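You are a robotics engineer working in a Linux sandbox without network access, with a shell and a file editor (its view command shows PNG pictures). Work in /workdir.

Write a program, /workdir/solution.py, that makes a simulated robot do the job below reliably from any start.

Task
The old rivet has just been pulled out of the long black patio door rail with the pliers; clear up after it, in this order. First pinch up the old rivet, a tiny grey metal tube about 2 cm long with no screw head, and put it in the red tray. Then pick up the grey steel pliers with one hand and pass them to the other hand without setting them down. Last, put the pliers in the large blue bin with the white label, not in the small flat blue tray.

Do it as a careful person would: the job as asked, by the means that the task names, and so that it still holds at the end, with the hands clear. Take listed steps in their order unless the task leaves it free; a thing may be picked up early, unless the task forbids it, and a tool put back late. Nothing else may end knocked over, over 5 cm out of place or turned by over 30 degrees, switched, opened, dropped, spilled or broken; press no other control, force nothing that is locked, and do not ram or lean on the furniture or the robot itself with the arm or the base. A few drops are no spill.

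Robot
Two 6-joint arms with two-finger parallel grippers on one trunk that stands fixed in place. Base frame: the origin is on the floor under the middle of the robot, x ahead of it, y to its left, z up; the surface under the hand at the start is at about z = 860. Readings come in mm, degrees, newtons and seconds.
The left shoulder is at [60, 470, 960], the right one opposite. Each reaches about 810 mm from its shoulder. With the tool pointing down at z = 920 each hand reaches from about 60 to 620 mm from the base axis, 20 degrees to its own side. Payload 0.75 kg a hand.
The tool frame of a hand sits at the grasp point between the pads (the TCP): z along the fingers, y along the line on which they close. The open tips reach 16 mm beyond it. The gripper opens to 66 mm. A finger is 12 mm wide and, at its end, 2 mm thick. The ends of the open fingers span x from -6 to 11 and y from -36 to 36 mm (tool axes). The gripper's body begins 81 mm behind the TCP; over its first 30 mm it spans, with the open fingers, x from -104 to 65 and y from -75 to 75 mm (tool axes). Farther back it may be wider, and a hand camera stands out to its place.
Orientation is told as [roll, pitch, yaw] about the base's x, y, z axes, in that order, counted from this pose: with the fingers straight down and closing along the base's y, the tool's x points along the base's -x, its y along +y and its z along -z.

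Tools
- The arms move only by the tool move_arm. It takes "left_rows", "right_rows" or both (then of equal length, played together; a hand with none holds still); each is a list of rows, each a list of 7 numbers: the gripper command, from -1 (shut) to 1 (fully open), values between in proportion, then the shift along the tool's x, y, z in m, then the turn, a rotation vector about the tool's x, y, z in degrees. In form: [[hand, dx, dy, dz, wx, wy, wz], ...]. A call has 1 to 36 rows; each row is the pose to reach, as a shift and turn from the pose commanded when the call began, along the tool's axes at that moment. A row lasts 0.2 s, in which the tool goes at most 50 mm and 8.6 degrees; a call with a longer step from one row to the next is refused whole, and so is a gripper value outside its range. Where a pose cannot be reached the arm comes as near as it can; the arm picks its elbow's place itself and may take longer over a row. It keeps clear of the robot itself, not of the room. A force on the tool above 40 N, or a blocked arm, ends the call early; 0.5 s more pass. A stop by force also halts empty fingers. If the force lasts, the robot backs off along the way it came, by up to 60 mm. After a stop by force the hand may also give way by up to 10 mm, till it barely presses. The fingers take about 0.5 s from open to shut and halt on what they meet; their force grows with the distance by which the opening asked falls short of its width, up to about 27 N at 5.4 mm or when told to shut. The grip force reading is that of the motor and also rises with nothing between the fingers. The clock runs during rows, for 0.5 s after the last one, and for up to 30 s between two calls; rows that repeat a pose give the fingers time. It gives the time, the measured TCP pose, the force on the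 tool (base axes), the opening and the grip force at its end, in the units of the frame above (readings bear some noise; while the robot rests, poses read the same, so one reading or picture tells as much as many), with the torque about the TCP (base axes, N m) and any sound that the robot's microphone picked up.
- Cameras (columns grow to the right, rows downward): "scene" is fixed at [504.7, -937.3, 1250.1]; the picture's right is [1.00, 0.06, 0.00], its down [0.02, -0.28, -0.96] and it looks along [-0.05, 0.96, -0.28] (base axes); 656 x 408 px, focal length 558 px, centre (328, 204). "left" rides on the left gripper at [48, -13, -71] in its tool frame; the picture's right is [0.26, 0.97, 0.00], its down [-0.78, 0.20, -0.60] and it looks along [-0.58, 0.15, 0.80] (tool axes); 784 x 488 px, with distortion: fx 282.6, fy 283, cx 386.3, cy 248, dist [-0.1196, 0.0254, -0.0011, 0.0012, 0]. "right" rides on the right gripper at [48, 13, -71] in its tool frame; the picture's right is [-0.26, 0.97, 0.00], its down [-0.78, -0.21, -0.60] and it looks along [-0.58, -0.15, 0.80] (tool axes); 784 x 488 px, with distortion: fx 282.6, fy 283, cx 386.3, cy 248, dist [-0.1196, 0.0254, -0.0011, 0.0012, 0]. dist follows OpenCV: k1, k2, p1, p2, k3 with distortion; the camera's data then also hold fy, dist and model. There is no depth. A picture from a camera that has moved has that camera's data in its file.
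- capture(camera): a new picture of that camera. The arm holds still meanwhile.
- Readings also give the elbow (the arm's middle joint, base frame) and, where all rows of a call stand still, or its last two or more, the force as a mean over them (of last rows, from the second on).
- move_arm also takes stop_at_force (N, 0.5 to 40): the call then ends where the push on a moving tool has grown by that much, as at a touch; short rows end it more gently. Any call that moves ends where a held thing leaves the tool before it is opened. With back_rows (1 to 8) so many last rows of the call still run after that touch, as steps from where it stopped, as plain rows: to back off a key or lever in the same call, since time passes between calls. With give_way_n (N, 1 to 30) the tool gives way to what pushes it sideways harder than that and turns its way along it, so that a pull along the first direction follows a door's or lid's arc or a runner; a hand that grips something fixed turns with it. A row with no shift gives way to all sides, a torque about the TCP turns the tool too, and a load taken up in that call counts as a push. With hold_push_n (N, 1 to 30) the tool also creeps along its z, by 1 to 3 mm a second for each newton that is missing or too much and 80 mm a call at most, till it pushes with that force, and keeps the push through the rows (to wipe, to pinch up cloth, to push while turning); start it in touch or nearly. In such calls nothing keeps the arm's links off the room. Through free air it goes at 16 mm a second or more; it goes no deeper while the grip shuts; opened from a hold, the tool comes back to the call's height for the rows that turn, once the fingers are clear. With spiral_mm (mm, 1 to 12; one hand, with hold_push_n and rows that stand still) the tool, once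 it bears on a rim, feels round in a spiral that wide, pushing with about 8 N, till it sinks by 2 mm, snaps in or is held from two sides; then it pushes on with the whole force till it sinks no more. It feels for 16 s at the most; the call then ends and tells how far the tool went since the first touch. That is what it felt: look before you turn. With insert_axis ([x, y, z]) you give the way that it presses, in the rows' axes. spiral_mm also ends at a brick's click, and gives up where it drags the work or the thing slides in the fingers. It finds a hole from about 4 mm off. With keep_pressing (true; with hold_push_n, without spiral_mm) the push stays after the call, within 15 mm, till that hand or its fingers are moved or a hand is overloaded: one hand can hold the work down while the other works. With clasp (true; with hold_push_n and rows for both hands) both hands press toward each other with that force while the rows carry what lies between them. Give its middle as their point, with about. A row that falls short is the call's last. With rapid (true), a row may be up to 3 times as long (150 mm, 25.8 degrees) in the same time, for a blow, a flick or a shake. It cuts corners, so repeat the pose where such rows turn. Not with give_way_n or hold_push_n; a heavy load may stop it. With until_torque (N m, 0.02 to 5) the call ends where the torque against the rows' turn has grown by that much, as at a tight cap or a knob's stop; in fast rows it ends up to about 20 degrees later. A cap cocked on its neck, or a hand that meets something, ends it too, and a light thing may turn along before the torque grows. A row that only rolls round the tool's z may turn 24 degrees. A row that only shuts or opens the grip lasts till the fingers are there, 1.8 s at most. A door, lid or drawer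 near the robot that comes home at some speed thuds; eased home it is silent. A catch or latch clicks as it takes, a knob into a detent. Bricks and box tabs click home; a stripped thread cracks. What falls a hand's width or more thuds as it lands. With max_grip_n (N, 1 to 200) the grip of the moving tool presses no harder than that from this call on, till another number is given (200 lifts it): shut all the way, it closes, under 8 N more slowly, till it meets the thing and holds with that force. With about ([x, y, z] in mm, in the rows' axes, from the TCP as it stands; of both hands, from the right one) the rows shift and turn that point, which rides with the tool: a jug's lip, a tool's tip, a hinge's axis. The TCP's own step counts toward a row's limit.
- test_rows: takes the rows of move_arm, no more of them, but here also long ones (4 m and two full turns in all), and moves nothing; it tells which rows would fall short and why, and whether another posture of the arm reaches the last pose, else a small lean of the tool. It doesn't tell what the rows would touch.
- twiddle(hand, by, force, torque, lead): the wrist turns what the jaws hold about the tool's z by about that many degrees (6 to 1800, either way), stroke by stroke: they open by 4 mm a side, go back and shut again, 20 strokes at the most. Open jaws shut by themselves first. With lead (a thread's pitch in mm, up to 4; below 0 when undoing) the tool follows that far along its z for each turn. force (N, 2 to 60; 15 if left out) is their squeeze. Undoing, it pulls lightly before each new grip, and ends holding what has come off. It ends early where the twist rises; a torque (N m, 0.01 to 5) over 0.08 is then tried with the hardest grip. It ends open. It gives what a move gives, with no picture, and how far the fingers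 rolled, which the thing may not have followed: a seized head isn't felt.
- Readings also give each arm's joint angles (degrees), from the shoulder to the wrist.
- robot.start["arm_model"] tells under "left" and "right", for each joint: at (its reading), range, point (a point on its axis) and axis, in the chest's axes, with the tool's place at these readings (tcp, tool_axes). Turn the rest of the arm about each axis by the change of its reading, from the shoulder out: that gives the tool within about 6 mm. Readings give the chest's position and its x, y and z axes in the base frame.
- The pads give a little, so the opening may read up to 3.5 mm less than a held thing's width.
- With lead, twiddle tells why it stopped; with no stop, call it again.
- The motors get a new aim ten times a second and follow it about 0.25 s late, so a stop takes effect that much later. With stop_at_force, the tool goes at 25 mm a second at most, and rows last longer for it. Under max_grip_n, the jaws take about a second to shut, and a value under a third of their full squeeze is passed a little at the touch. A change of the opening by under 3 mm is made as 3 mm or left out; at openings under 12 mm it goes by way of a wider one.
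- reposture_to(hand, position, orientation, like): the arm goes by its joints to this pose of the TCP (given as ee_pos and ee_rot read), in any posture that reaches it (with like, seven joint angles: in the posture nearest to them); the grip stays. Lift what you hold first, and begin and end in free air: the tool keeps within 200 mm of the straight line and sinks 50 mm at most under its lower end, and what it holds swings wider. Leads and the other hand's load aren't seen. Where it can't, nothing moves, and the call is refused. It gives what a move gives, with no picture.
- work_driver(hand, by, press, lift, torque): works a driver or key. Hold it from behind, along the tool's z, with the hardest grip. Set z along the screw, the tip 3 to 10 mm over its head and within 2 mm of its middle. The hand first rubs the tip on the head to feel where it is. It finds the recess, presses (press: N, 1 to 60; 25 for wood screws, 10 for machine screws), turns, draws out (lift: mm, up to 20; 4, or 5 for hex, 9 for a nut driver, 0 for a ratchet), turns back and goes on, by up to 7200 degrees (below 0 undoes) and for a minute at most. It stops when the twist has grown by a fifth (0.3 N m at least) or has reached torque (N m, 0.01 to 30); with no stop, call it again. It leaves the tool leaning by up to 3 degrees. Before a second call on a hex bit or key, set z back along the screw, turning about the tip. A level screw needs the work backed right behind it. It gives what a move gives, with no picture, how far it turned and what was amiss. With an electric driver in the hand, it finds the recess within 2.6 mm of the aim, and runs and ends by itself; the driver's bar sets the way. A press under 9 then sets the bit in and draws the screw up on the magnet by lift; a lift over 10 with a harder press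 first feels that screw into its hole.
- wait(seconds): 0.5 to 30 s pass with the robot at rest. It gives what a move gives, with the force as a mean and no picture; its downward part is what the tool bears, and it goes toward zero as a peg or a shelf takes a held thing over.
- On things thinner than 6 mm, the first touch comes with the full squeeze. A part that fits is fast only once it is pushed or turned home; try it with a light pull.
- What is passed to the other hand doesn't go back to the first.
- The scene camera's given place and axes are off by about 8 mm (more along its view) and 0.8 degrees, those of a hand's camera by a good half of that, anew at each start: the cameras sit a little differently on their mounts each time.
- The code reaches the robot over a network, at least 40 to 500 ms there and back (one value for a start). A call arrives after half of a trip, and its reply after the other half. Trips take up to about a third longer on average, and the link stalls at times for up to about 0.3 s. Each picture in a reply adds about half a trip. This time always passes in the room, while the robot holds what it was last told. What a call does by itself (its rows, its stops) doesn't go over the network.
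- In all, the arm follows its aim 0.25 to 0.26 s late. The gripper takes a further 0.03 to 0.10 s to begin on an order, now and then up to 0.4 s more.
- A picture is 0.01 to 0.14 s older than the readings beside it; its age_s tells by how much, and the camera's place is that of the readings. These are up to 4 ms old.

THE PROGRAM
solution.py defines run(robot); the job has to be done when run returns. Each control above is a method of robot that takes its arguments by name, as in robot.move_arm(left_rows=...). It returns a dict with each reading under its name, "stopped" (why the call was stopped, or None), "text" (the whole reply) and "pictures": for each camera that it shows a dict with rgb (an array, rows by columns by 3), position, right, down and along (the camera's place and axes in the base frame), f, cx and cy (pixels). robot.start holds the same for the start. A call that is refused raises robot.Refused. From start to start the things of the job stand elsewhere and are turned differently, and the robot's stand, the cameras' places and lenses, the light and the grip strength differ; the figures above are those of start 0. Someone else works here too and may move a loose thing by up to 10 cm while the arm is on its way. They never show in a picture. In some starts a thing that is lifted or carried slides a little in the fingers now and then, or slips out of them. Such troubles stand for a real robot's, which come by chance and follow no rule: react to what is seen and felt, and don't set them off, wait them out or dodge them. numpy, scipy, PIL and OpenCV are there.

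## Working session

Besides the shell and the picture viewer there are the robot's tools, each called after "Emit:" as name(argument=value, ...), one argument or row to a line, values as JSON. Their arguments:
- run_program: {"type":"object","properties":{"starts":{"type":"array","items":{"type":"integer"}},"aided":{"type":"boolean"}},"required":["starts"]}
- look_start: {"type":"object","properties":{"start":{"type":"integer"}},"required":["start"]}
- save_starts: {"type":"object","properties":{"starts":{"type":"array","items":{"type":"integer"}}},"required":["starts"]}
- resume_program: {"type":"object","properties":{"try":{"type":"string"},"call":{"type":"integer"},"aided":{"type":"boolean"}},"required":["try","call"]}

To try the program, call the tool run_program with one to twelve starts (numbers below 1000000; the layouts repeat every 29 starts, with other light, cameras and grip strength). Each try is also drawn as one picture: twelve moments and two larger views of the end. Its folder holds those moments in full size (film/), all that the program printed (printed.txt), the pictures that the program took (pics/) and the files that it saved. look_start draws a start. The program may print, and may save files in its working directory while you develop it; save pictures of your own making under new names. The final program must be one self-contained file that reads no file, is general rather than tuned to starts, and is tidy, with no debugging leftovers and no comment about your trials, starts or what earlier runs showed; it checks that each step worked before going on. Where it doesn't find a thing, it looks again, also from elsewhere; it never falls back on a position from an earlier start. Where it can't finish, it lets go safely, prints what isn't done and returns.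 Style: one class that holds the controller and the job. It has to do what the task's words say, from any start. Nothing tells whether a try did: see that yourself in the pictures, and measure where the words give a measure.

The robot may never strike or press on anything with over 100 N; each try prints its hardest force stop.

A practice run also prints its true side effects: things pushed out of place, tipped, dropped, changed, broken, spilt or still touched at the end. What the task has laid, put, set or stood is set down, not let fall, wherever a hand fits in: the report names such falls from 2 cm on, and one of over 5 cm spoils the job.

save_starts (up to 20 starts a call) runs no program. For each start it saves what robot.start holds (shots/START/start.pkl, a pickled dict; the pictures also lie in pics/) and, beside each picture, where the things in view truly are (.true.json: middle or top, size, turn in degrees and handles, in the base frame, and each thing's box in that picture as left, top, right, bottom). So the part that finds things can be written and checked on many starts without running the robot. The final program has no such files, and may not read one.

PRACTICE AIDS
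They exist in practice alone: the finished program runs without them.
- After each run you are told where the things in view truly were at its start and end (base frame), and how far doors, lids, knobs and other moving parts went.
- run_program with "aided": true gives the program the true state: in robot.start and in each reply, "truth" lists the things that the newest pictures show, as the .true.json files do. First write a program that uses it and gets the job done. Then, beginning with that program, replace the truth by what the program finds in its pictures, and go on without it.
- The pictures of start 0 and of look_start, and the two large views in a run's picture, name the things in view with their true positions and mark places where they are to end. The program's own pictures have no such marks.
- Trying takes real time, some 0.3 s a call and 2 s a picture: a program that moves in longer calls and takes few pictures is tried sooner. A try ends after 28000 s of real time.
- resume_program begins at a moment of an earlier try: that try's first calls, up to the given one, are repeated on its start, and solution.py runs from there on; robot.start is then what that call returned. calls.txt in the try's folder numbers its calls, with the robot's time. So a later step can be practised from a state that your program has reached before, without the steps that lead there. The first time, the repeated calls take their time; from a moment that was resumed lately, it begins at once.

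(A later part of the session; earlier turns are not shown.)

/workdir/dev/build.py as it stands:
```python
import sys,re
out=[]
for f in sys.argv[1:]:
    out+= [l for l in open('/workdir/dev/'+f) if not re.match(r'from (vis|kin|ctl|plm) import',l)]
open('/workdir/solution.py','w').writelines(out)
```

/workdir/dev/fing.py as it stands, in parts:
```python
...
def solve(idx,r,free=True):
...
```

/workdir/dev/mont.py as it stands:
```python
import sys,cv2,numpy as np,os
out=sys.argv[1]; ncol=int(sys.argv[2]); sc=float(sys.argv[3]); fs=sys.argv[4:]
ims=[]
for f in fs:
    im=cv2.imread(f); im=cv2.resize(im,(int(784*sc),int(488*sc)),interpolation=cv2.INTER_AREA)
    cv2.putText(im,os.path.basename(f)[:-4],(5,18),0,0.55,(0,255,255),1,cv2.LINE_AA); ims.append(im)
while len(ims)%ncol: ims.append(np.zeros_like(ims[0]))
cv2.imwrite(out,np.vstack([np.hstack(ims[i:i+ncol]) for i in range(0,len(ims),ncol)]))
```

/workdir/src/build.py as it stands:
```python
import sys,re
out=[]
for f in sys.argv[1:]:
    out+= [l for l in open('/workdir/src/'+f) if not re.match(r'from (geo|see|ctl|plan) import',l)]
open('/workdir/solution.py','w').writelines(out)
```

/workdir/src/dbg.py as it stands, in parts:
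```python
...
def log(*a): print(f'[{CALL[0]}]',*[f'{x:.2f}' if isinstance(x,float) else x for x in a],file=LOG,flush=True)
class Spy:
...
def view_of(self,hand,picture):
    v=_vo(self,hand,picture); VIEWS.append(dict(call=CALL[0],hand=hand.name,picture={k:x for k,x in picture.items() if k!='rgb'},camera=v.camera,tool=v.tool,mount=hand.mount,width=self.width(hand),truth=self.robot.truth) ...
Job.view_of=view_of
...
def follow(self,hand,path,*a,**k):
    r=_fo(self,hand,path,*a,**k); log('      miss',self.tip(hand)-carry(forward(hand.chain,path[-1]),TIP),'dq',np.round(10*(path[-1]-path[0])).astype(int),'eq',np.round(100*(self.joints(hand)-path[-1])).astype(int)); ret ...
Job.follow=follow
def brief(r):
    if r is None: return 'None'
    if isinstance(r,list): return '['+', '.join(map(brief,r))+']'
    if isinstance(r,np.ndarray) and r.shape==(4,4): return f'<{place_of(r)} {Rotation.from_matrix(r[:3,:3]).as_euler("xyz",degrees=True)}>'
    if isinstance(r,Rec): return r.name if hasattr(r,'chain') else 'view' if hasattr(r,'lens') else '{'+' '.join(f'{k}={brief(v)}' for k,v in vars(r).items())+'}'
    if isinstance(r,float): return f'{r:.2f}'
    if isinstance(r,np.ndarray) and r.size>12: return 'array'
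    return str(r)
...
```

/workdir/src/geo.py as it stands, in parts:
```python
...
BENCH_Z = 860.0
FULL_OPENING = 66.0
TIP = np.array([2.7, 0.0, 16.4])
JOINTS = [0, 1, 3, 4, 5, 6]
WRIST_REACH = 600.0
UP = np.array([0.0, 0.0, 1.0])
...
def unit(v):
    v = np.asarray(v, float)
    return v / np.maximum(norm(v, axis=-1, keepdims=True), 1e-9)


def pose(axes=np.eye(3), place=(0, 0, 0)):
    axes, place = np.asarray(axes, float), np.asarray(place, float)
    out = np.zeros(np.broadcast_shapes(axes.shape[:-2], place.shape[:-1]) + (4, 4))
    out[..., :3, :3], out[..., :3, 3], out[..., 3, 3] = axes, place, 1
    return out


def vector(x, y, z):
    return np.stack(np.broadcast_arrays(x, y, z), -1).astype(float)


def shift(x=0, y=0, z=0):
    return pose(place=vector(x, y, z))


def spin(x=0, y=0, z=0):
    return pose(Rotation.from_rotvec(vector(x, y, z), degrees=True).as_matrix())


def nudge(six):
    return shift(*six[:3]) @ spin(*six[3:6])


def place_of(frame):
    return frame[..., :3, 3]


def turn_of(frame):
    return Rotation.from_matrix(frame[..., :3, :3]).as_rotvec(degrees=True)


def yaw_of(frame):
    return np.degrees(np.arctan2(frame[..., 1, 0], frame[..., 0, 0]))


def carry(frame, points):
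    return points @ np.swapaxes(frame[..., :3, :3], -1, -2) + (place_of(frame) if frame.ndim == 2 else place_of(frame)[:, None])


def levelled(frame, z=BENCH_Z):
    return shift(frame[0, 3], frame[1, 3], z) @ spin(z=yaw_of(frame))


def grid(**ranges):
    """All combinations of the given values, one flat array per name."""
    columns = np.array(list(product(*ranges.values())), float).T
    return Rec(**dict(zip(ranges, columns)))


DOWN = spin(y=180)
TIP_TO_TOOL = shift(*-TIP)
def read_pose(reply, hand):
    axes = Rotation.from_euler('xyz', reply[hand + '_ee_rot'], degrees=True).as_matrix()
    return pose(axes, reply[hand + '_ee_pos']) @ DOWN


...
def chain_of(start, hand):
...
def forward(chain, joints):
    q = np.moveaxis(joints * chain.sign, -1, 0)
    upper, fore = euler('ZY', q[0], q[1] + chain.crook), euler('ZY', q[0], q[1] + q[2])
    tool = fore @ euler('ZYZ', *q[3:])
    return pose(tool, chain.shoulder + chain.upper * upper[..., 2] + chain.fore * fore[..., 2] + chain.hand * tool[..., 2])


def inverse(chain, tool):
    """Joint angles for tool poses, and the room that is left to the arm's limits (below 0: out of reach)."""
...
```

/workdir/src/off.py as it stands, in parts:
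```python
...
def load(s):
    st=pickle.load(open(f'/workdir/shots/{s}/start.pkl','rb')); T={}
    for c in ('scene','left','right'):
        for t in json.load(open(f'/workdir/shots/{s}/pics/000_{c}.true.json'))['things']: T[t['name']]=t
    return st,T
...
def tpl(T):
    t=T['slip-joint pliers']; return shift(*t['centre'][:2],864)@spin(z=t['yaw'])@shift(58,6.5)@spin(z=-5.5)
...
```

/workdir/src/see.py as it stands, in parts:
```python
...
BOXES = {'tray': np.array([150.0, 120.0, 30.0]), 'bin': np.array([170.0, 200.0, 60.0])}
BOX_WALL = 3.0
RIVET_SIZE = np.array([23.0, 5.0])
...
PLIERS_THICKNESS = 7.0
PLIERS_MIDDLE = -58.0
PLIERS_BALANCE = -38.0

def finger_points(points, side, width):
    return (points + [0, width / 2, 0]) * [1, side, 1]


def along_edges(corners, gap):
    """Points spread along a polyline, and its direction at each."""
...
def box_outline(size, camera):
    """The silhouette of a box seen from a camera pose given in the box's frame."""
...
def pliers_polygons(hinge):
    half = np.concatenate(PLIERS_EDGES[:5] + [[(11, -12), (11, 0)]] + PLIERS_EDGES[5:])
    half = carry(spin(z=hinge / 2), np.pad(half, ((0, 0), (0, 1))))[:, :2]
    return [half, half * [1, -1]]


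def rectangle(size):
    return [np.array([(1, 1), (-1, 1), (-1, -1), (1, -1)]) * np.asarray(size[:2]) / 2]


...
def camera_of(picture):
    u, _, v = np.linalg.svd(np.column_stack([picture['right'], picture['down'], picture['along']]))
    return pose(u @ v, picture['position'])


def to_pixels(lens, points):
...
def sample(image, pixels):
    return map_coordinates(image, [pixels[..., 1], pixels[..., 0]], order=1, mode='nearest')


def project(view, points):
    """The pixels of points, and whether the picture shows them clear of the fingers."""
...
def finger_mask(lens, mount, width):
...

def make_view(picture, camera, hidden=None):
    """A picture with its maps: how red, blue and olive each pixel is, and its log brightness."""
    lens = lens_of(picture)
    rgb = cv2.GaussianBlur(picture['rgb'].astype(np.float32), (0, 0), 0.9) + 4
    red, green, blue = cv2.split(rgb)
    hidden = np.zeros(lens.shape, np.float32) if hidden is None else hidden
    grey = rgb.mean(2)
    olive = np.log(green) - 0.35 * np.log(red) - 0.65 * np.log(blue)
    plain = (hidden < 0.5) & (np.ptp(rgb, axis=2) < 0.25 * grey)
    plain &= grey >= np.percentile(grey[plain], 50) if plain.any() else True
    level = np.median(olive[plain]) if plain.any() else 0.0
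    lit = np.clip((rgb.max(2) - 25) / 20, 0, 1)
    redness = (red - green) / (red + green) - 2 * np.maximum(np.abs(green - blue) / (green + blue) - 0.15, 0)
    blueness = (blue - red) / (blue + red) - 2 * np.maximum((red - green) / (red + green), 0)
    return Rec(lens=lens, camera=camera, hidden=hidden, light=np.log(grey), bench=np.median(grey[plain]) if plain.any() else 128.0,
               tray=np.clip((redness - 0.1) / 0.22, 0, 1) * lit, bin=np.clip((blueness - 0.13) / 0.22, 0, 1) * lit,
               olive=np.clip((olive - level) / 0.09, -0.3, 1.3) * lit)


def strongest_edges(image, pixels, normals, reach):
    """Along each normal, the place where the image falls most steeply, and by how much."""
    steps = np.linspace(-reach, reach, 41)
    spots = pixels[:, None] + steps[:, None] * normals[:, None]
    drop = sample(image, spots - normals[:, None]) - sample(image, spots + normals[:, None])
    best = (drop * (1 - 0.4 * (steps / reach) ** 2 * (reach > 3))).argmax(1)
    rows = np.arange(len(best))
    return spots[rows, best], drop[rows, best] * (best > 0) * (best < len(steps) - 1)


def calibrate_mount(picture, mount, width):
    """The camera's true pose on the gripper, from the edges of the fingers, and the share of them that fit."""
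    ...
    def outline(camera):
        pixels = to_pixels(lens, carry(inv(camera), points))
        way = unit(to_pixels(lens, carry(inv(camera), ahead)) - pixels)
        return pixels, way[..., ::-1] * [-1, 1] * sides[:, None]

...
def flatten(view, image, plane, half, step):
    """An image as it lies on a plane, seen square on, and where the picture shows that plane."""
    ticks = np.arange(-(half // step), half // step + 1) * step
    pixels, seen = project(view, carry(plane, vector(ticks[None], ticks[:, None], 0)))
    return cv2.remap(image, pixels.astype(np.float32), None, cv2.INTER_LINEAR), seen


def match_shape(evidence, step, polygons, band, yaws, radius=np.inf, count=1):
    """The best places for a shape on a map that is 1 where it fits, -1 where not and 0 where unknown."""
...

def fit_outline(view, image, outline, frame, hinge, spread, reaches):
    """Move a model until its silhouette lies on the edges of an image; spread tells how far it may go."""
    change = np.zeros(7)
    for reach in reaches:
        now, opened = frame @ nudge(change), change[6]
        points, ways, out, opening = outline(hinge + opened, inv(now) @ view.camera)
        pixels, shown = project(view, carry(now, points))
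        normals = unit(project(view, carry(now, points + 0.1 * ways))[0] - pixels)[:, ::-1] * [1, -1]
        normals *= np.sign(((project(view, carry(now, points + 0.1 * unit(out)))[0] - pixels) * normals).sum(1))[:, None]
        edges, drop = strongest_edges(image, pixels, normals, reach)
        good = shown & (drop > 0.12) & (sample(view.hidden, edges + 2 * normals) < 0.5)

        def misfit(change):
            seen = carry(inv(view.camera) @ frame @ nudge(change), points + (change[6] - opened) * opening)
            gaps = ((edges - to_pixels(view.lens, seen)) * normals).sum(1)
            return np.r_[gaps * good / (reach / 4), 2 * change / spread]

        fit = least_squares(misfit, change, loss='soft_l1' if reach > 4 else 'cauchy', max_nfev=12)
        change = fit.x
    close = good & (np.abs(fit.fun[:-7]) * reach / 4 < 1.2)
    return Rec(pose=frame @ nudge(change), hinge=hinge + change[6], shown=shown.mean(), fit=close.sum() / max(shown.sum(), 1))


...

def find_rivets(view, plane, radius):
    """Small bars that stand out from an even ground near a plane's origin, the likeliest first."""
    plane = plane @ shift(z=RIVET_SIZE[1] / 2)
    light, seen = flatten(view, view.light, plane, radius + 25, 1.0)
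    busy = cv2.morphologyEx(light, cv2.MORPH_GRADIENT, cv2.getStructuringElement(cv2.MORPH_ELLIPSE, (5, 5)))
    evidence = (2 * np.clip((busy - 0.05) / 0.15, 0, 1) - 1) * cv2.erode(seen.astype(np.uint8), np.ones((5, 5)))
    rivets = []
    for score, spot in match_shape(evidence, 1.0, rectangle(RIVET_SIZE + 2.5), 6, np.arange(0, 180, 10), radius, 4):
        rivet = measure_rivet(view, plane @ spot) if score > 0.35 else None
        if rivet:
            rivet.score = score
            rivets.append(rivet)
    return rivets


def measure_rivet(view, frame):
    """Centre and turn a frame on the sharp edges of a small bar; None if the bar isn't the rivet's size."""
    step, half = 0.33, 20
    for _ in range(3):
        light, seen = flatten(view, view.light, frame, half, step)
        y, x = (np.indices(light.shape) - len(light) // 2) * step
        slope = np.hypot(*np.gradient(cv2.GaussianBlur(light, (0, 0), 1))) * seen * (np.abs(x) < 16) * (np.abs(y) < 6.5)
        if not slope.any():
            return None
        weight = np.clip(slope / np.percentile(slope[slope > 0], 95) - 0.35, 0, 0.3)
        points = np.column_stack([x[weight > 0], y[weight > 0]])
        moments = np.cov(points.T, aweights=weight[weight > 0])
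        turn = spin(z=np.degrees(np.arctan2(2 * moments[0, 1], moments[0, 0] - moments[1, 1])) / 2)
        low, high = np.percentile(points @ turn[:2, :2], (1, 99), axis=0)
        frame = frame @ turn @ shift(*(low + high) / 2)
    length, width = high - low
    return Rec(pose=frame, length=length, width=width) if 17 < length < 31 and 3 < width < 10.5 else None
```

```bash
cd /workdir/src && sed -i 's/^PLIERS_BALANCE = -38.0/PLIERS_BALANCE = -38.0/' see.py && cat > plan.py <<'E'
from see import *
# Planning

def hand_points(width):
    """Points along the edges of the fingers, the gripper's body and its cameras, in the tool's frame."""
    lines = [[(x0, y0, 16.5), (x1, y1, -30), (x2, y2, -52), (x2, y2, -81)] for x0, y0, x1, y1, x2, y2 in
             ((7.7, 2.2, 17, 22.5, 27, 28), (-2.2, 2.2, -19, 22.5, -27, 28), (7.7, 0, 17, 5, 27, 7), (-2.2, 0, -19, 5, -27, 7))]
    finger = np.concatenate([np.vstack([line[0], along_edges(line, 12)[0]]) for line in lines])
    blocks = [((-30, 30), (-75, 75), -81), ((-30, 30), (-75, 75), -130), ((35, 63), (-28, 28), -74), ((-104, 65), (-32, 32), -92),
              ((-104, 65), (-32, 32), -130)]
    body = [along_edges([(x[i], y[j], z) for i, j in ((0, 0), (0, 1), (1, 1), (1, 0), (0, 0))], 16)[0] for x, y, z in blocks]
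    body += [[(x[i], y[j], z) for i, j in product((0, 1), repeat=2)] for x, y, z in blocks]
    return np.concatenate([finger_points(finger, -1, width), finger_points(finger, 1, width), *body])


def pliers_points(hinge=0):
    flat = np.concatenate(pliers_polygons(hinge))
    return np.pad(flat, ((0, 0), (0, 1)), constant_values=-PLIERS_THICKNESS / 2)


def box_gap(box, size, points, within=False):
    """How far points stay from a box's walls and rim, from outside or from within."""
    local = carry(inv(box), points)
    over = np.abs(local[..., :2]) - size[:2] / 2 + 7.5
    side = norm(np.maximum(over, 0), axis=-1) + np.minimum(over.max(-1), 0) - 7.5
    side, above = -side - BOX_WALL if within else side, local[..., 2] - size[2]
    return np.where((side > 0) & (above > 0), np.hypot(side, above), np.maximum(side, above))


def lack(value, wanted, scale):
    return (np.maximum(wanted - value, 0) / scale) ** 2


def leaning(yaw, pitch, roll):
    """A tool whose fingertips stand at the origin; at a yaw of 0 its camera is on the side of -x."""
    return spin(z=yaw) @ spin(y=pitch) @ spin(x=roll) @ DOWN @ TIP_TO_TOOL


def handle_line(x, side, hinge):
    """The frame of one handle's middle line at x, in the frame of the pliers."""
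    marks, offsets = [-134, -114, -94, -74, -54], [22.5, 23.0, 21.8, 19.2, 15.4]
    slope = (np.interp(x + 4, marks, offsets) - np.interp(x - 4, marks, offsets)) / 8
    return spin(z=-side * hinge / 2) @ shift(x, side * np.interp(x, marks, offsets)) @ spin(z=side * np.degrees(slope))


def diagonals():
    """The four ways in which the pliers fit on the bin's floor, in the bin's frame."""
    return spin(z=np.array([52.0, 128.0, 232.0, 308.0])) @ shift(-PLIERS_MIDDLE + 4, 0, BOX_WALL + PLIERS_THICKNESS / 2)


E
cat > pl_off.py <<'E'
from off import *
from plan import *
P=pliers_points(0); size=BOXES['bin']
best=[]
for a in range(44,60):
    for dx in range(-2,12):
        for dy in range(-8,9):
            best.append((box_gap(np.eye(4),size,carry(spin(z=a)@shift(58+dx,dy,6),P),True).min(),a,dx,dy))
print(sorted(best)[-4:]); print(max(b for b in best if b[3]==0))
for s in range(29):
    st,T=load(s); Lc,Rc=chain_of(st,'left'),chain_of(st,'right')
    B={k:shift(*T[n]['centre'][:2],860)@spin(z=T[n]['yaw']) for k,n in(('tray','red scrap tray'),('bin','blue roller bin'))}
    # placing
    t0=time.time()
    g=grid(way=range(4),pitch=range(-36,11,3),slope=(0,4,8,12),roll=(-16,-8,0,8,16),lift=(0,6,12,20,30))
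    pl=B['bin']@diagonals()[g.way.astype(int)]@shift(-36)@spin(y=-g.slope)@spin(x=g.roll)@shift(36)
    tool=pl@shift(-36,0,-5)@leaning(180,g.pitch,0)
    H=hand_points(44); low=np.minimum(carry(pl,P)[...,2].min(1),carry(tool,H[:8])[...,2].min(1)); up=shift(z=863-low+g.lift); pl=up@pl; tool=up@tool
    room=np.minimum(inverse(Lc,tool)[1],inverse(Lc,shift(z=65)@tool)[1]); ok=np.where(room>0)[0]
    gap=box_gap(B['bin'],size,carry(tool[ok],H),True).min(1); fall=place_of(pl[ok]@shift(-42))[:,2]-866.5
    c=lack(gap,9,2)+(fall/8)**2+(g.pitch[ok]/25)**2+lack(room[ok],12,10)
    out=f'{s:2d} '
    if len(ok): i=c.argmin(); k=ok[i]; out+=f'bin way{g.way[k]:.0f} pitch{g.pitch[k]:4.0f} slope{g.slope[k]:3.0f} roll{g.roll[k]:4.0f} fall{fall[i]:3.0f} gap{gap[i]:3.0f} room{room[k]:3.0f}'
    else: out+='bin none'
    # pliers
    F=tpl(T); g=grid(x=(-72,-80,-90,-100),side=(-1,1),yaw=(0,180),pitch=range(-40,41,5),roll=range(-36,37,4))
    tool=F@handle_line(g.x,g.side,11)@shift(z=-4+np.abs(np.sin(np.radians(g.roll)))*13)@leaning(g.yaw,g.pitch,g.roll)
    room=np.minimum(inverse(Rc,tool)[1],inverse(Rc,tool@shift(z=-60))[1]); ok=np.where(room>0)[0]
    X=carry(tool[ok],hand_points(24)); gap=np.minimum(*[box_gap(B[k],BOXES[k],X).min(1) for k in B]); body=X[:,-200:,2].min(1)-860
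    c=lack(gap,12,3)+(g.roll[ok]/14)**2+(g.pitch[ok]/25)**2+((g.x[ok]+76)/18)**2+lack(room[ok],12,10)+lack(body,62,20)
    if len(ok):
        i=c.argmin(); k=ok[i]; d=T['orange-latched battery']; Db=shift(*d['centre'][:2],860)@spin(z=d['yaw'])
        out+=f' | pl x{g.x[k]:4.0f} side{g.side[k]:3.0f} yaw{g.yaw[k]:4.0f} pitch{g.pitch[k]:4.0f} roll{g.roll[k]:4.0f} gap{gap[i]:3.0f} body{body[i]:3.0f} room{room[k]:3.0f} batt{box_gap(Db,np.array(d["size"]),X[i]).min():4.0f}'
    else: out+=' | pl none'
    print(out,f'{time.time()-t0:.1f}')
print(d)
E
python3 pl_off.py
```

```text
[(np.float64(9.73412364565516), 53, 10, -4), (np.float64(9.737156907987384), 53, 9, -3), (np.float64(9.855055152083509), 52, 8, -2), (np.float64(10.47071662740916), 52, 9, -2)]
(np.float64(8.997559922764907), 53, 8, 0)
 0 bin way3 pitch -27 slope  4 roll   0 fall 20 gap  8 room  1 | pl x -72 side  1 yaw   0 pitch   5 roll   0 gap 72 body -1 room 13 batt  70 0.2
 1 bin way1 pitch -21 slope  0 roll   8 fall 16 gap  8 room  1 | pl x -80 side -1 yaw 180 pitch   0 roll -12 gap 12 body -0 room  7 batt 171 0.1
 2 bin way1 pitch -15 slope  0 roll   8 fall  4 gap  8 room  9 | pl x -80 side  1 yaw 180 pitch   0 roll   4 gap 32 body -0 room 10 batt 125 0.2
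 3 bin way1 pitch -21 slope  0 roll   0 fall 15 gap  6 room  2 | pl x -72 side  1 yaw 180 pitch   5 roll  12 gap142 body -0 room  8 batt 110 0.1
 4 bin way2 pitch  -3 slope  0 roll   0 fall  2 gap 13 room 10 | pl x -72 side  1 yaw 180 pitch   0 roll  20 gap 41 body  0 room  8 batt 107 0.1
 5 bin way1 pitch  -3 slope  0 roll   0 fall  2 gap 13 room 12 | pl x -72 side  1 yaw 180 pitch   0 roll   4 gap 13 body -0 room 16 batt  76 0.2
 6 bin way0 pitch -21 slope  0 roll  -8 fall 13 gap  7 room  5 | pl x -72 side  1 yaw   0 pitch   0 roll   0 gap 49 body -0 room 22 batt 171 0.2
 7 bin way2 pitch -30 slope  0 roll   0 fall 24 gap  6 room  3 | pl x -72 side -1 yaw   0 pitch   0 roll   0 gap 38 body -0 room 14 batt  51 0.2
 8 bin way0 pitch  -9 slope  0 roll   0 fall  2 gap  8 room 18 | pl x -72 side  1 yaw   0 pitch  35 roll  -8 gap 50 body -3 room  9 batt   4 0.1
 9 bin way3 pitch -15 slope  0 roll   8 fall  4 gap  8 room  9 | pl x -72 side -1 yaw   0 pitch   5 roll  16 gap 65 body -0 room  8 batt 158 0.1
10 bin way0 pitch -27 slope  0 roll   0 fall 24 gap  8 room  6 | pl x -72 side -1 yaw   0 pitch  10 roll  12 gap 64 body -1 room  9 batt 129 0.1
11 bin way0 pitch  -3 slope  0 roll   0 fall  2 gap 13 room 17 | pl x -72 side  1 yaw 180 pitch -10 roll  12 gap 71 body -1 room 10 batt 161 0.2
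12 bin way0 pitch -36 slope  0 roll   0 fall 25 gap  1 room  2 | pl x -72 side  1 yaw   0 pitch  15 roll  -8 gap101 body -1 room 12 batt  64 0.1Traceback (most recent call last):
  File "/workdir/src/pl_off.py", line 32, in <module>
    i=c.argmin(); k=ok[i]; d=T['orange-latched battery']; Db=shift(*d['centre'][:2],860)@spin(z=d['yaw'])
                             ~^^^^^^^^^^^^^^^^^^^^^^^^^^
KeyError: 'orange-latched battery'
```

```bash
cd /workdir/src && python3 - <<'E'
s=open('plan.py').read()
s=s.replace("np.array([52.0, 128.0, 232.0, 308.0])) @ shift(-PLIERS_MIDDLE + 4,","np.array([53.0, 127.0, 233.0, 307.0])) @ shift(-PLIERS_MIDDLE + 8,")
open('plan.py','w').write(s)
s=open('geo.py').read().replace("WRIST_REACH = 600.0","WRIST_REACH = 602.0"); open('geo.py','w').write(s)
s=open('pl_off.py').read()
s=s[:s.index("best=[]")]+s[s.index("for s in range(29)"):]
s=s.replace("np.minimum(inverse(Lc,tool)[1],inverse(Lc,shift(z=65)@tool)[1])","inverse(Lc,tool)[1]").replace("roll=(-16,-8,0,8,16),lift=(0,6,12,20,30)","roll=range(-20,21,5),lift=(0,4,8,12,16,20,25,30)").replace("slope=(0,4,8,12)","slope=(0,5,10)").replace("range(-36,11,3)","range(-36,1,3)")
s=s.replace("body=X[:,-200:,2].min(1)-860","body=X[:,hand_points(24)[:,2]<-70,2].min(1)-860")
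s=s.replace("d=T['orange-latched battery']; Db=shift(*d['centre'][:2],860)@spin(z=d['yaw'])","d=T.get('orange-latched battery',d0); Db=shift(*d['centre'][:2],860)@spin(z=d['yaw'])").replace("for s in range(29)","d0=dict(centre=[0,0,0],yaw=0,size=[1,1,1])\nfor s in range(29)")
s=s.replace("    print(out,","""    rv=T.get('old hollow rivet')
    if rv:
      for nm,C in(('R',Rc),('L',Lc)):
        g=grid(yaw=(-30,-15,0,15,30,165,180,195),pitch=range(-40,41,5),roll=range(-32,33,4))
        tool=shift(*rv['centre'][:2],860+np.abs(np.sin(np.radians(g.roll)))*11)@leaning(g.yaw,g.pitch,g.roll)
        room=np.minimum(inverse(C,tool)[1],inverse(C,tool@shift(z=-50))[1]); ok=np.where(room>0)[0]
        X=carry(tool[ok],hand_points(20)); gap=np.minimum(*[box_gap(B[k],BOXES[k],X).min(1) for k in B])
        c=lack(gap,12,3)+(g.roll[ok]/12)**2+(g.pitch[ok]/25)**2+lack(room[ok],12,10)+(np.sin(np.radians(g.yaw[ok]))/.25)**2
        if len(ok): i=c.argmin(); k=ok[i]; out+=f' | {nm} y{g.yaw[k]:.0f} p{g.pitch[k]:.0f} r{g.roll[k]:.0f} g{gap[i]:.0f} c{c[i]:.1f} tray{norm(B["tray"][:2,3]-C.shoulder[:2]):.0f}'
    print(out,""")
open('pl_off.py','w').write(s)
E
python3 pl_off.py | sed 's/  */ /g'
```

```text
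 0 bin way3 pitch -24 slope 5 roll 5 fall 12 gap 7 room 1 | pl x -72 side 1 yaw 0 pitch 5 roll 0 gap 72 body 90 room 15 batt 70 | R y180 p10 r0 g11 c0.2 tray437 | L y180 p10 r0 g11 c0.2 tray795 0.4
 1 bin way1 pitch -15 slope 0 roll 5 fall 6 gap 10 room 5 | pl x -80 side -1 yaw 180 pitch 0 roll -12 gap 12 body 82 room 9 batt 171 | R y0 p0 r0 g48 c0.0 tray486 | L y180 p15 r8 g68 c0.8 tray885 0.3
 2 bin way1 pitch -6 slope 0 roll 0 fall 2 gap 9 room 11 | pl x -72 side 1 yaw 0 pitch -5 roll 0 gap 40 body 85 room 16 batt 153 | R y0 p0 r0 g16 c0.0 tray457 | L y0 p-5 r-4 g20 c0.2 tray719 0.4
 3 bin way1 pitch -18 slope 0 roll 5 fall 10 gap 8 room 10 | pl x -72 side 1 yaw 180 pitch 5 roll 12 gap142 body 79 room 10 batt 110 | R y0 p0 r0 g26 c0.0 tray431 | L y0 p-15 r-8 g38 c0.8 tray749 0.3
 4 bin way2 pitch 0 slope 0 roll 0 fall 2 gap 14 room 22 | pl x -72 side 1 yaw 0 pitch 0 roll -20 gap 40 body 70 room 11 batt 109 | R y180 p5 r0 g31 c0.0 tray535 | L y0 p0 r0 g20 c0.0 tray753 0.4
 5 bin way1 pitch 0 slope 0 roll 0 fall 2 gap 14 room 25 | pl x -72 side 1 yaw 0 pitch -5 roll 0 gap 15 body 85 room 14 batt 98 | R y180 p5 r0 g42 c0.0 tray488 | L y0 p0 r0 g47 c0.0 tray739 0.4
 6 bin way0 pitch -15 slope 0 roll -5 fall 5 gap 9 room 9 | pl x -72 side 1 yaw 0 pitch 0 roll 0 gap 49 body 90 room 24 batt 171 | R y180 p20 r4 g10 c1.1 tray445 | L y180 p25 r4 g12 c1.1 tray746 0.3
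 7 bin way2 pitch -30 slope 5 roll -5 fall 20 gap 7 room 6 | pl x -72 side -1 yaw 0 pitch 0 roll 0 gap 38 body 90 room 16 batt 51 | R y0 p0 r0 g32 c0.0 tray540 | L y180 p25 r8 g55 c1.5 tray851 0.3
 8 bin way0 pitch -3 slope 0 roll 0 fall 2 gap 11 room 19 | pl x -72 side 1 yaw 180 pitch -35 roll 8 gap 89 body 37 room 7 batt 44 | R y180 p30 r-16 g64 c3.4 tray571 | L y0 p0 r0 g48 c0.0 tray699 0.3
 9 bin way3 pitch -12 slope 0 roll 5 fall 2 gap 10 room 19 | pl x -72 side -1 yaw 0 pitch 15 roll 12 gap 67 body 71 room 9 batt 146 | R y0 p0 r0 g48 c0.0 tray444 | L y180 p15 r8 g73 c0.8 tray806 0.3
10 bin way0 pitch -21 slope 0 roll -5 fall 9 gap 6 room 7 | pl x -72 side -1 yaw 0 pitch 10 roll 12 gap 64 body 75 room 11 batt 129 | R y0 p0 r0 g15 c0.0 tray413 | L y180 p15 r8 g39 c0.8 tray887 0.3
11 bin way0 pitch 0 slope 0 roll 0 fall 2 gap 14 room 29 | pl x -72 side 1 yaw 0 pitch 15 roll -8 gap 45 body 74 room 9 batt 169 | R y0 p0 r0 g34 c0.0 tray446 | L y0 p-5 r-4 g37 c0.2 tray725 0.4
12 bin way0 pitch -36 slope 5 roll -5 fall 24 gap 5 room 2 | pl x -72 side 1 yaw 0 pitch 20 roll 0 gap 85 body 65 room 17 batt 65 0.1
13 bin way3 pitch -12 slope 0 roll 5 fall 2 gap 10 room 16 | pl x -72 side 1 yaw 0 pitch 0 roll -8 gap 89 body 87 room 14 batt 640 0.2
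14 bin way2 pitch -6 slope 0 roll 0 fall 2 gap 9 room 9 | pl x -72 side 1 yaw 0 pitch 5 roll -4 gap163 body 88 room 9 batt 65 | R y0 p0 r0 g12 c0.0 tray477 | L y0 p-5 r-4 g14 c0.2 tray703 0.3
15 bin way1 pitch 0 slope 0 roll 0 fall 2 gap 14 room 26 | pl x -72 side -1 yaw 180 pitch 5 roll 0 gap 61 body 90 room 13 batt 103 | R y0 p0 r0 g49 c0.0 tray447 | L y0 p-5 r-4 g54 c0.2 tray804 0.5
16 bin way2 pitch -15 slope 0 roll -5 fall 5 gap 9 room 5 | pl x -80 side 1 yaw 0 pitch 15 roll -20 gap 93 body 60 room 6 batt 77 | R y180 p25 r8 g10 c1.8 tray526 | L y180 p25 r8 g10 c1.8 tray730 0.2
17 bin way0 pitch 0 slope 0 roll 0 fall 2 gap 14 room 47 | pl x -80 side 1 yaw 180 pitch 0 roll 28 gap 44 body 57 room 11 batt 97 | R y180 p10 r-8 g48 c0.6 tray569 | L y0 p0 r0 g48 c0.0 tray679 0.4
18 bin way0 pitch -3 slope 0 roll 0 fall 2 gap 11 room 15 | pl x -72 side -1 yaw 0 pitch 0 roll 0 gap112 body 90 room 16 batt 83 | R y180 p10 r0 g14 c0.2 tray432 | L y180 p10 r0 g14 c0.2 tray732 0.4
19 bin way3 pitch -9 slope 0 roll 5 fall 2 gap 12 room 17 | pl none | R y180 p0 r0 g65 c0.0 tray484 | L y0 p-15 r-4 g81 c0.5 tray841 0.2
20 bin way3 pitch -21 slope 0 roll 5 fall 10 gap 6 room 6 | pl x -72 side 1 yaw 0 pitch 0 roll 0 gap104 body 90 room 23 batt 74 | R y0 p0 r0 g18 c0.0 tray443 | L y0 p-5 r-4 g21 c0.2 tray692 0.3
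21 bin way0 pitch -3 slope 0 roll 0 fall 2 gap 11 room 14 | pl x -72 side -1 yaw 180 pitch -20 roll -16 gap103 body 57 room 11 batt 152 | R y0 p0 r0 g47 c0.0 tray410 | L y180 p15 r8 g61 c0.8 tray846 0.3
22 bin way3 pitch -18 slope 0 roll 5 fall 10 gap 8 room 10 | pl x -72 side -1 yaw 0 pitch 0 roll 0 gap 96 body 90 room 33 batt 58 | R y180 p0 r0 g12 c0.0 tray487 | L y180 p15 r8 g21 c0.8 tray758 0.4
23 bin way1 pitch -6 slope 0 roll 0 fall 2 gap 9 room 20 | pl x -72 side 1 yaw 0 pitch 20 roll -8 gap 66 body 62 room 9 batt 132 | R y0 p0 r0 g37 c0.0 tray464 | L y0 p-5 r-4 g42 c0.2 tray729 0.3
24 bin way0 pitch -3 slope 0 roll 0 fall 2 gap 11 room 10 | pl x -72 side -1 yaw 0 pitch 5 roll 0 gap 74 body 90 room 16 batt 86 | R y0 p0 r0 g56 c0.0 tray438 | L y180 p15 r8 g67 c0.8 tray804 0.4
25 bin way0 pitch -18 slope 0 roll -5 fall 9 gap 8 room 4 | pl x -72 side 1 yaw 0 pitch 0 roll 0 gap 66 body 90 room 24 batt 137 | R y0 p0 r0 g25 c0.0 tray406 | L y180 p15 r8 g45 c0.8 tray765 0.3
26 bin way0 pitch -12 slope 0 roll -5 fall 5 gap 11 room 8 | pl x -72 side -1 yaw 0 pitch 20 roll 16 gap 90 body 57 room 7 batt 107 | R y0 p0 r0 g21 c0.0 tray432 | L y0 p-5 r-4 g28 c0.2 tray811 0.3
27 bin way3 pitch -6 slope 0 roll 0 fall 2 gap 9 room 12 | pl x -80 side 1 yaw 180 pitch 5 roll 12 gap 60 body 79 room 11 batt 132 | R y0 p0 r0 g48 c0.0 tray470 | L y0 p-5 r-4 g53 c0.2 tray728 0.3
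28 bin way3 pitch -12 slope 0 roll 5 fall 2 gap 10 room 13 | pl x -72 side 1 yaw 0 pitch 15 roll 0 gap 92 body 77 room 17 batt 67 | R y0 p0 r0 g49 c0.0 tray419 | L y180 p15 r8 g75 c0.8 tray837 0.3
{'name': 'orange-latched battery', 'centre': [483.0, -476.0, 885.0], 'size': [54.0, 50.0, 52.0], 'yaw': 86.0, 'tilt': 90, 'foot_top_z': [860.0, 910.0], 'box': [238, 296, 250, 310]}
```

```bash
cd /workdir/src && python3 - <<'E'
from off import *
for s in (19,8,17,21):
    st,T=load(s); F=tpl(T); C=chain_of(st,'right')
    print(s,T['slip-joint pliers']['centre'],yaw_of(F).round(),[round(norm(carry(F,np.array([x,0,0]))[:2]-C.shoulder[:2])) for x in (30,0,-36,-72,-150)])
E
python3 ../dev/mont.py m.png 2 0.8 ../shots/19/pics/000_scene.png ../shots/19/pics/000_right.png ../shots/8/pics/000_scene.png ../shots/8/pics/000_right.png
```

```text
19 [695.0, -92.0, 866.0] -154.0 [651, 681, 717, 753, 831]
8 [704.0, -181.0, 866.0] -167.0 [618, 648, 683, 718, 795]
17 [680.0, -104.0, 866.0] 129.0 [700, 701, 705, 711, 729]
21 [700.0, -278.0, 866.0] -118.0 [620, 639, 663, 687, 744]
```

View /workdir/src/m.png

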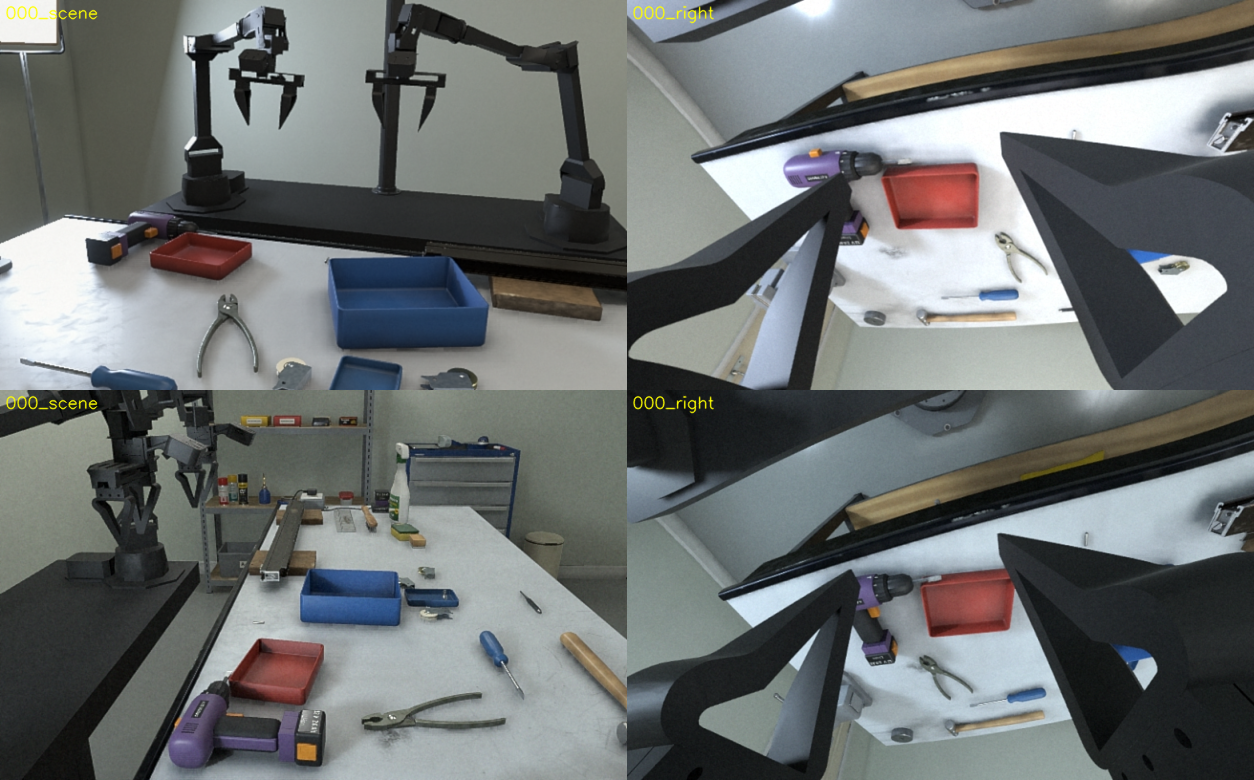

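```bash
cd /workdir/src && python3 - <<'E'
s=open('geo.py').read()
s+='''def within_reach(chain, tool):
    """The same fingertip places, with the tool leant toward the shoulder as far as the arm's length demands."""
    tip = tool[..., :3, :3] @ TIP + place_of(tool)
    back, home = place_of(tool) - chain.hand * tool[..., :3, 2] - tip, chain.shoulder - tip
    a, b = norm(back, axis=-1), norm(home, axis=-1)
    angle = np.arccos(np.clip((unit(back) * unit(home)).sum(-1), -1, 1))
    allowed = np.arccos(np.clip((a * a + b * b - WRIST_REACH ** 2) / (2 * a * b), -1, 1))
    turn = unit(np.cross(back, home)) * np.degrees(np.maximum(angle - allowed, 0))[..., None]
    return pose(place=tip) @ spin(*turn.T) @ pose(place=-tip) @ tool


def turned(axes, frame):
    """A frame turned where it stands."""
    return pose(axes @ frame[..., :3, :3], place_of(frame))


def apart(a, b):
    """The level distance between two frames."""
    return norm((place_of(a) - place_of(b))[..., :2], axis=-1)


def tilt_of(frame):
    return np.degrees(np.arccos(np.clip(frame[..., 2, 2], -1, 1)))


'''
open('geo.py','w').write(s)
s=open('see.py').read()
a=s.index("def fit_outline"); b=s.index("def find_rivets")
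s=s[:a]+'''def fit_outline(view, image, outline, frame, hinge, doubt, reaches):
    """Move a model until its silhouette lies on the edges of an image.

    doubt tells how far the frame may be off in height and in tilt about the point under the hand.
    """
    pivot = shift(*carry(inv(frame), place_of(view.tool))[:2])
    spread = np.array([40, 40, doubt[0], doubt[1], doubt[1], 8, 6])
    change = np.zeros(7)

    def moved(change):
        return frame @ pivot @ nudge(change) @ inv(pivot)

    for reach in reaches:
        now, opened = moved(change), change[6]
        points, ways, out, opening = outline(hinge + opened, inv(now) @ view.camera)
        pixels, shown = project(view, carry(now, points))
        normals = unit(project(view, carry(now, points + 0.1 * ways))[0] - pixels)[:, ::-1] * [1, -1]
        normals *= np.sign(((project(view, carry(now, points + 0.1 * unit(out)))[0] - pixels) * normals).sum(1))[:, None]
        edges, drop = strongest_edges(image, pixels, normals, reach)
        good = shown & (drop > 0.12) & (sample(view.hidden, edges + 2 * normals) < 0.5)

        def misfit(change):
            seen = carry(inv(view.camera) @ moved(change), points + (change[6] - opened) * opening)
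            return ((edges - to_pixels(view.lens, seen)) * normals).sum(1)

        for _ in range(4):
            gaps = misfit(change)
            slopes = np.column_stack([(misfit(change + step) - gaps) / 0.01 for step in 0.01 * np.eye(7)])
            weights = good / (1 + (3 * gaps / reach) ** 2) / max(reach, 2) ** 2
            change -= np.linalg.solve(slopes.T @ (weights[:, None] * slopes) + np.diag(spread ** -2.0),
                                      slopes.T @ (weights * gaps) + change / spread ** 2)
    close = good & (np.abs(misfit(change)) < 1.5)
    return Rec(pose=moved(change), hinge=hinge + change[6], shown=shown.mean(), fit=close.sum() / max(shown.sum(), 1))


def find_box(view, kind, plane, radius, doubt=(4, 2.5)):
    """The tray or the bin within a radius of a plane's origin, or None."""
    size, step, image = BOXES[kind], 4.0, getattr(view, kind)
    (low, low_seen), (high, high_seen) = (flatten(view, image, plane @ shift(z=z), radius + 150, step) for z in (4, size[2]))
    evidence = np.where(low_seen & (low < 0.5) | high_seen & (high < 0.5), -1, 1.0 * high_seen)
    score, spot = match_shape(evidence, step, rectangle(size), 20, np.arange(0, 180, 5), radius)[0]
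    if score < 0.25:
        return None
    box = fit_outline(view, image, lambda _, camera: box_outline(size, camera), plane @ spot, 0, doubt, (24, 14, 8, 4, 2))
    box.score = score
    return box if box.fit > 0.75 and box.shown > 0.3 else None


def find_pliers(view, frame, radius, turn=180, hinges=(9,), lifts=(0,), doubt=(4, 2.5)):
    """The pliers within a radius and a turn of a frame where they are expected, or None."""
    trials, step, yaws = [], 2.0, np.arange(-turn, turn + 1, 5)
    for lift in lifts:
        plane = frame @ shift(PLIERS_MIDDLE, 0, lift)
        olive, seen = flatten(view, view.olive, plane, radius + 120, step)
        for hinge in hinges:
            polygons = [polygon - [PLIERS_MIDDLE, 0] for polygon in pliers_polygons(hinge)]
            score, spot = match_shape((2 * np.clip(olive, 0, 1) - 1) * seen, step, polygons, 8, yaws, radius)[0]
            trials.append((score, hinge, plane @ spot @ shift(-PLIERS_MIDDLE)))
    fits = []
    for score, hinge, guess in sorted(trials, key=lambda trial: -trial[0])[:3]:
        if score > 0.12:
            scale = 150 / max(norm(place_of(guess) - place_of(view.camera)), 100)
            fit = fit_outline(view, view.olive, pliers_outline, guess, hinge, doubt, (max(10 * scale, 4), max(6 * scale, 3), 3, 2, 2))
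            fit.score = score
            fits += [fit] if fit.fit > 0.55 and fit.shown > 0.35 else []
    return max(fits, key=lambda fit: fit.fit * fit.shown, default=None)


'''+s[b:]
s=s.replace("def make_view(picture, camera, hidden=None):","def make_view(picture, tool, mount, width):")
s=s.replace("    hidden = np.zeros(lens.shape, np.float32) if hidden is None else hidden\n","    hidden = finger_mask(lens, mount, width)\n")
a=s.index("    return Rec(lens=lens, camera=camera"); b=s.index("def strongest_edges")
s=s[:a]+'''    view = Rec(lens=lens, tool=tool, camera=tool @ mount, hidden=hidden, light=np.log(grey),
               tray=np.clip((redness - 0.1) / 0.22, 0, 1) * lit, bin=np.clip((blueness - 0.13) / 0.22, 0, 1) * lit,
               olive=np.clip((olive - level) / 0.09, -0.3, 1.3) * lit)
    odd = (grey < 0.35 * (np.median(grey[plain]) if plain.any() else 128)) | (np.ptp(rgb, axis=2) > 0.4 * grey)
    view.clutter = (odd & (view.tray < 0.3) & (view.bin < 0.3)).astype(np.float32)
    return view


'''+s[b:]
s=s.replace("""    length, width = high - low
    return Rec(pose=frame, length=length, width=width) if 17 < length < 31 and 3 < width < 10.5 else None""","""    blur = 3 * norm(place_of(frame) - place_of(view.camera)) / view.lens.focal[0]
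    length, width = high - low - blur
    return Rec(pose=frame, length=length, width=width) if 18 < length < 28 and 3 < width < 8.5 else None""")
s=s.replace("np.arange(0, 180, 10), radius, 4)","np.arange(0, 180, 10), radius, 12)")
s=s.replace("PLIERS_BALANCE = -38.0","PLIERS_BALANCE = -42.0")
open('see.py','w').write(s)
E
cat > ctl.py <<'E'
from plan import *
class Job:
    """Controls the two arms and does the job."""

    def __init__(self, robot):
        self.robot, self.state = robot, robot.start
        self.left, self.right = self.new_hand('left'), self.new_hand('right')
        self.boxes = {}
        self.clutter = np.zeros((2 * int(MAP_HALF // MAP_STEP) + 1,) * 2, bool)
        self.rivet_at = self.pliers_at = None

    # Controller

    def new_hand(self, name):
        start = self.robot.start
        tool, picture, chain = read_pose(start, name), start['pictures'][name], chain_of(start, name)
        nominal = inv(tool) @ camera_of(picture)
        mount, quality = calibrate_mount(picture, nominal, start[name + '_grip_width'])
        return Rec(name=name, chain=chain, aim=tool, opening=FULL_OPENING, nominal=nominal, mount=mount, quality=quality,
                   tilt=np.eye(3), home=shift(270, 0.75 * chain.shoulder[1], BENCH_Z + 260) @ DOWN,
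                   sag=np.array([0, -1.2, -0.25, 0, -0.1, 0]), friction=np.array([0.19, 0.85, 0.32, 0.23, 0.22, 0.2]))

    def other(self, hand):
        return self.left if hand is self.right else self.right

    def tool(self, hand):
        """The tool's pose as read, with the tilt that the pictures have shown."""
        return turned(hand.tilt, read_pose(self.state, hand.name))

    def tip(self, hand):
        return carry(self.tool(hand), TIP)

    def joints(self, hand):
        return inverse(hand.chain, read_pose(self.state, hand.name))[0]

    def joints_for(self, hand, tools):
        return inverse(hand.chain, within_reach(hand.chain, turned(hand.tilt.T, tools)))[0]

    def room(self, hand, tools):
        return inverse(hand.chain, turned(hand.tilt.T, tools))[1]

    def width(self, hand):
        return self.state[hand.name + '_grip_width']

    def send(self, hand, aims):
        """Play tool poses as rows. False if the arm was stopped on the way."""
        for first in range(0, len(aims), 36):
            part = np.array(aims[first:first + 36])
            steps = inv(hand.aim) @ part
            grip = np.full(len(part), 2 * hand.opening / FULL_OPENING - 1)
            rows = np.column_stack([grip, place_of(steps) / 1000, turn_of(steps)])
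            self.state = self.robot.move_arm(**{hand.name + '_rows': rows.tolist()})
            hand.aim = read_pose(self.state, hand.name) if self.state['stopped'] else part[-1]
            if self.state['stopped']:
                return False
        return True

    def follow(self, hand, path, pace=1.0, free=True):
        """Take the joints along a path, leading each by the sag and friction that it has shown so far.

        A free move ends with the lead for friction taken back, so that the arm doesn't creep on.
        """
        leads, way = [], np.zeros(6)
        for step in np.diff(path, axis=0):
            way = np.clip(way + step / 0.12, -1, 1)
            leads.append(hand.sag + hand.friction * way)
        course = np.vstack([inverse(hand.chain, hand.aim)[0], path[1:] + leads])
        poses = forward(hand.chain, course)
        steps = inv(poses[:-1]) @ poses[1:]
        effort = np.max([norm(place_of(steps), axis=1) / 30, norm(turn_of(steps), axis=1) / 5.5,
                         np.abs(np.diff(course, axis=0)).max(1) / 6], 0)
        effort = np.r_[0, np.cumsum(effort + 1e-6)] / pace
        count = int(effort[-1]) + 3
        speed = np.minimum(np.minimum(np.arange(count), np.arange(count)[::-1]) + 1, 3)
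        marks = np.cumsum(speed) / speed.sum() * effort[-1]
        rows = np.column_stack([np.interp(marks, effort, column) for column in course.T])
        ending = [rows[-1], rows[-1], path[-1] + hand.sag] if free else [rows[-1]]
        arrived = self.send(hand, forward(hand.chain, np.vstack([rows, *ending])))
        if arrived and free:
            miss = np.clip(path[-1] - self.joints(hand), -1.5, 1.5)
            hand.sag += 0.4 * miss
            hand.friction = np.clip(hand.friction + 0.25 * miss * way, 0.05, 1.6)
        return arrived

    def slide(self, hand, goal, pace=0.6, free=True):
        """Move the tool on a straight line."""
        here = self.tool(hand)
        part, step = np.linspace(0, 1, 25)[:, None], inv(here) @ goal
        path = self.joints_for(hand, here @ shift(*(part * place_of(step)).T) @ spin(*(part * turn_of(step)).T))
        return self.follow(hand, path, pace, free)

    def settle(self, hand, goal, within=3.0):
        """Slide to a pose and correct until the fingertips are read there."""
        for _ in range(4):
            if not self.slide(hand, goal):
                return False
            if norm(self.tip(hand) - carry(goal, TIP)) < within:
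                break
        return True

    def rise(self, hand, height=TRAVEL_HEIGHT):
        """Back the empty fingers out along their own axis, up to a height over the bench."""
        missing, tool = BENCH_Z + height - self.tip(hand)[2], self.tool(hand)
        if missing > 15:
            self.slide(hand, tool @ shift(z=-missing / max(-tool[2, 2], 0.7)), 0.8)

    def travel(self, hand, goal, load=None, pace=1.0):
        """Go to a pose by the joints, in an arc that keeps the hand and its load above the things on the bench."""
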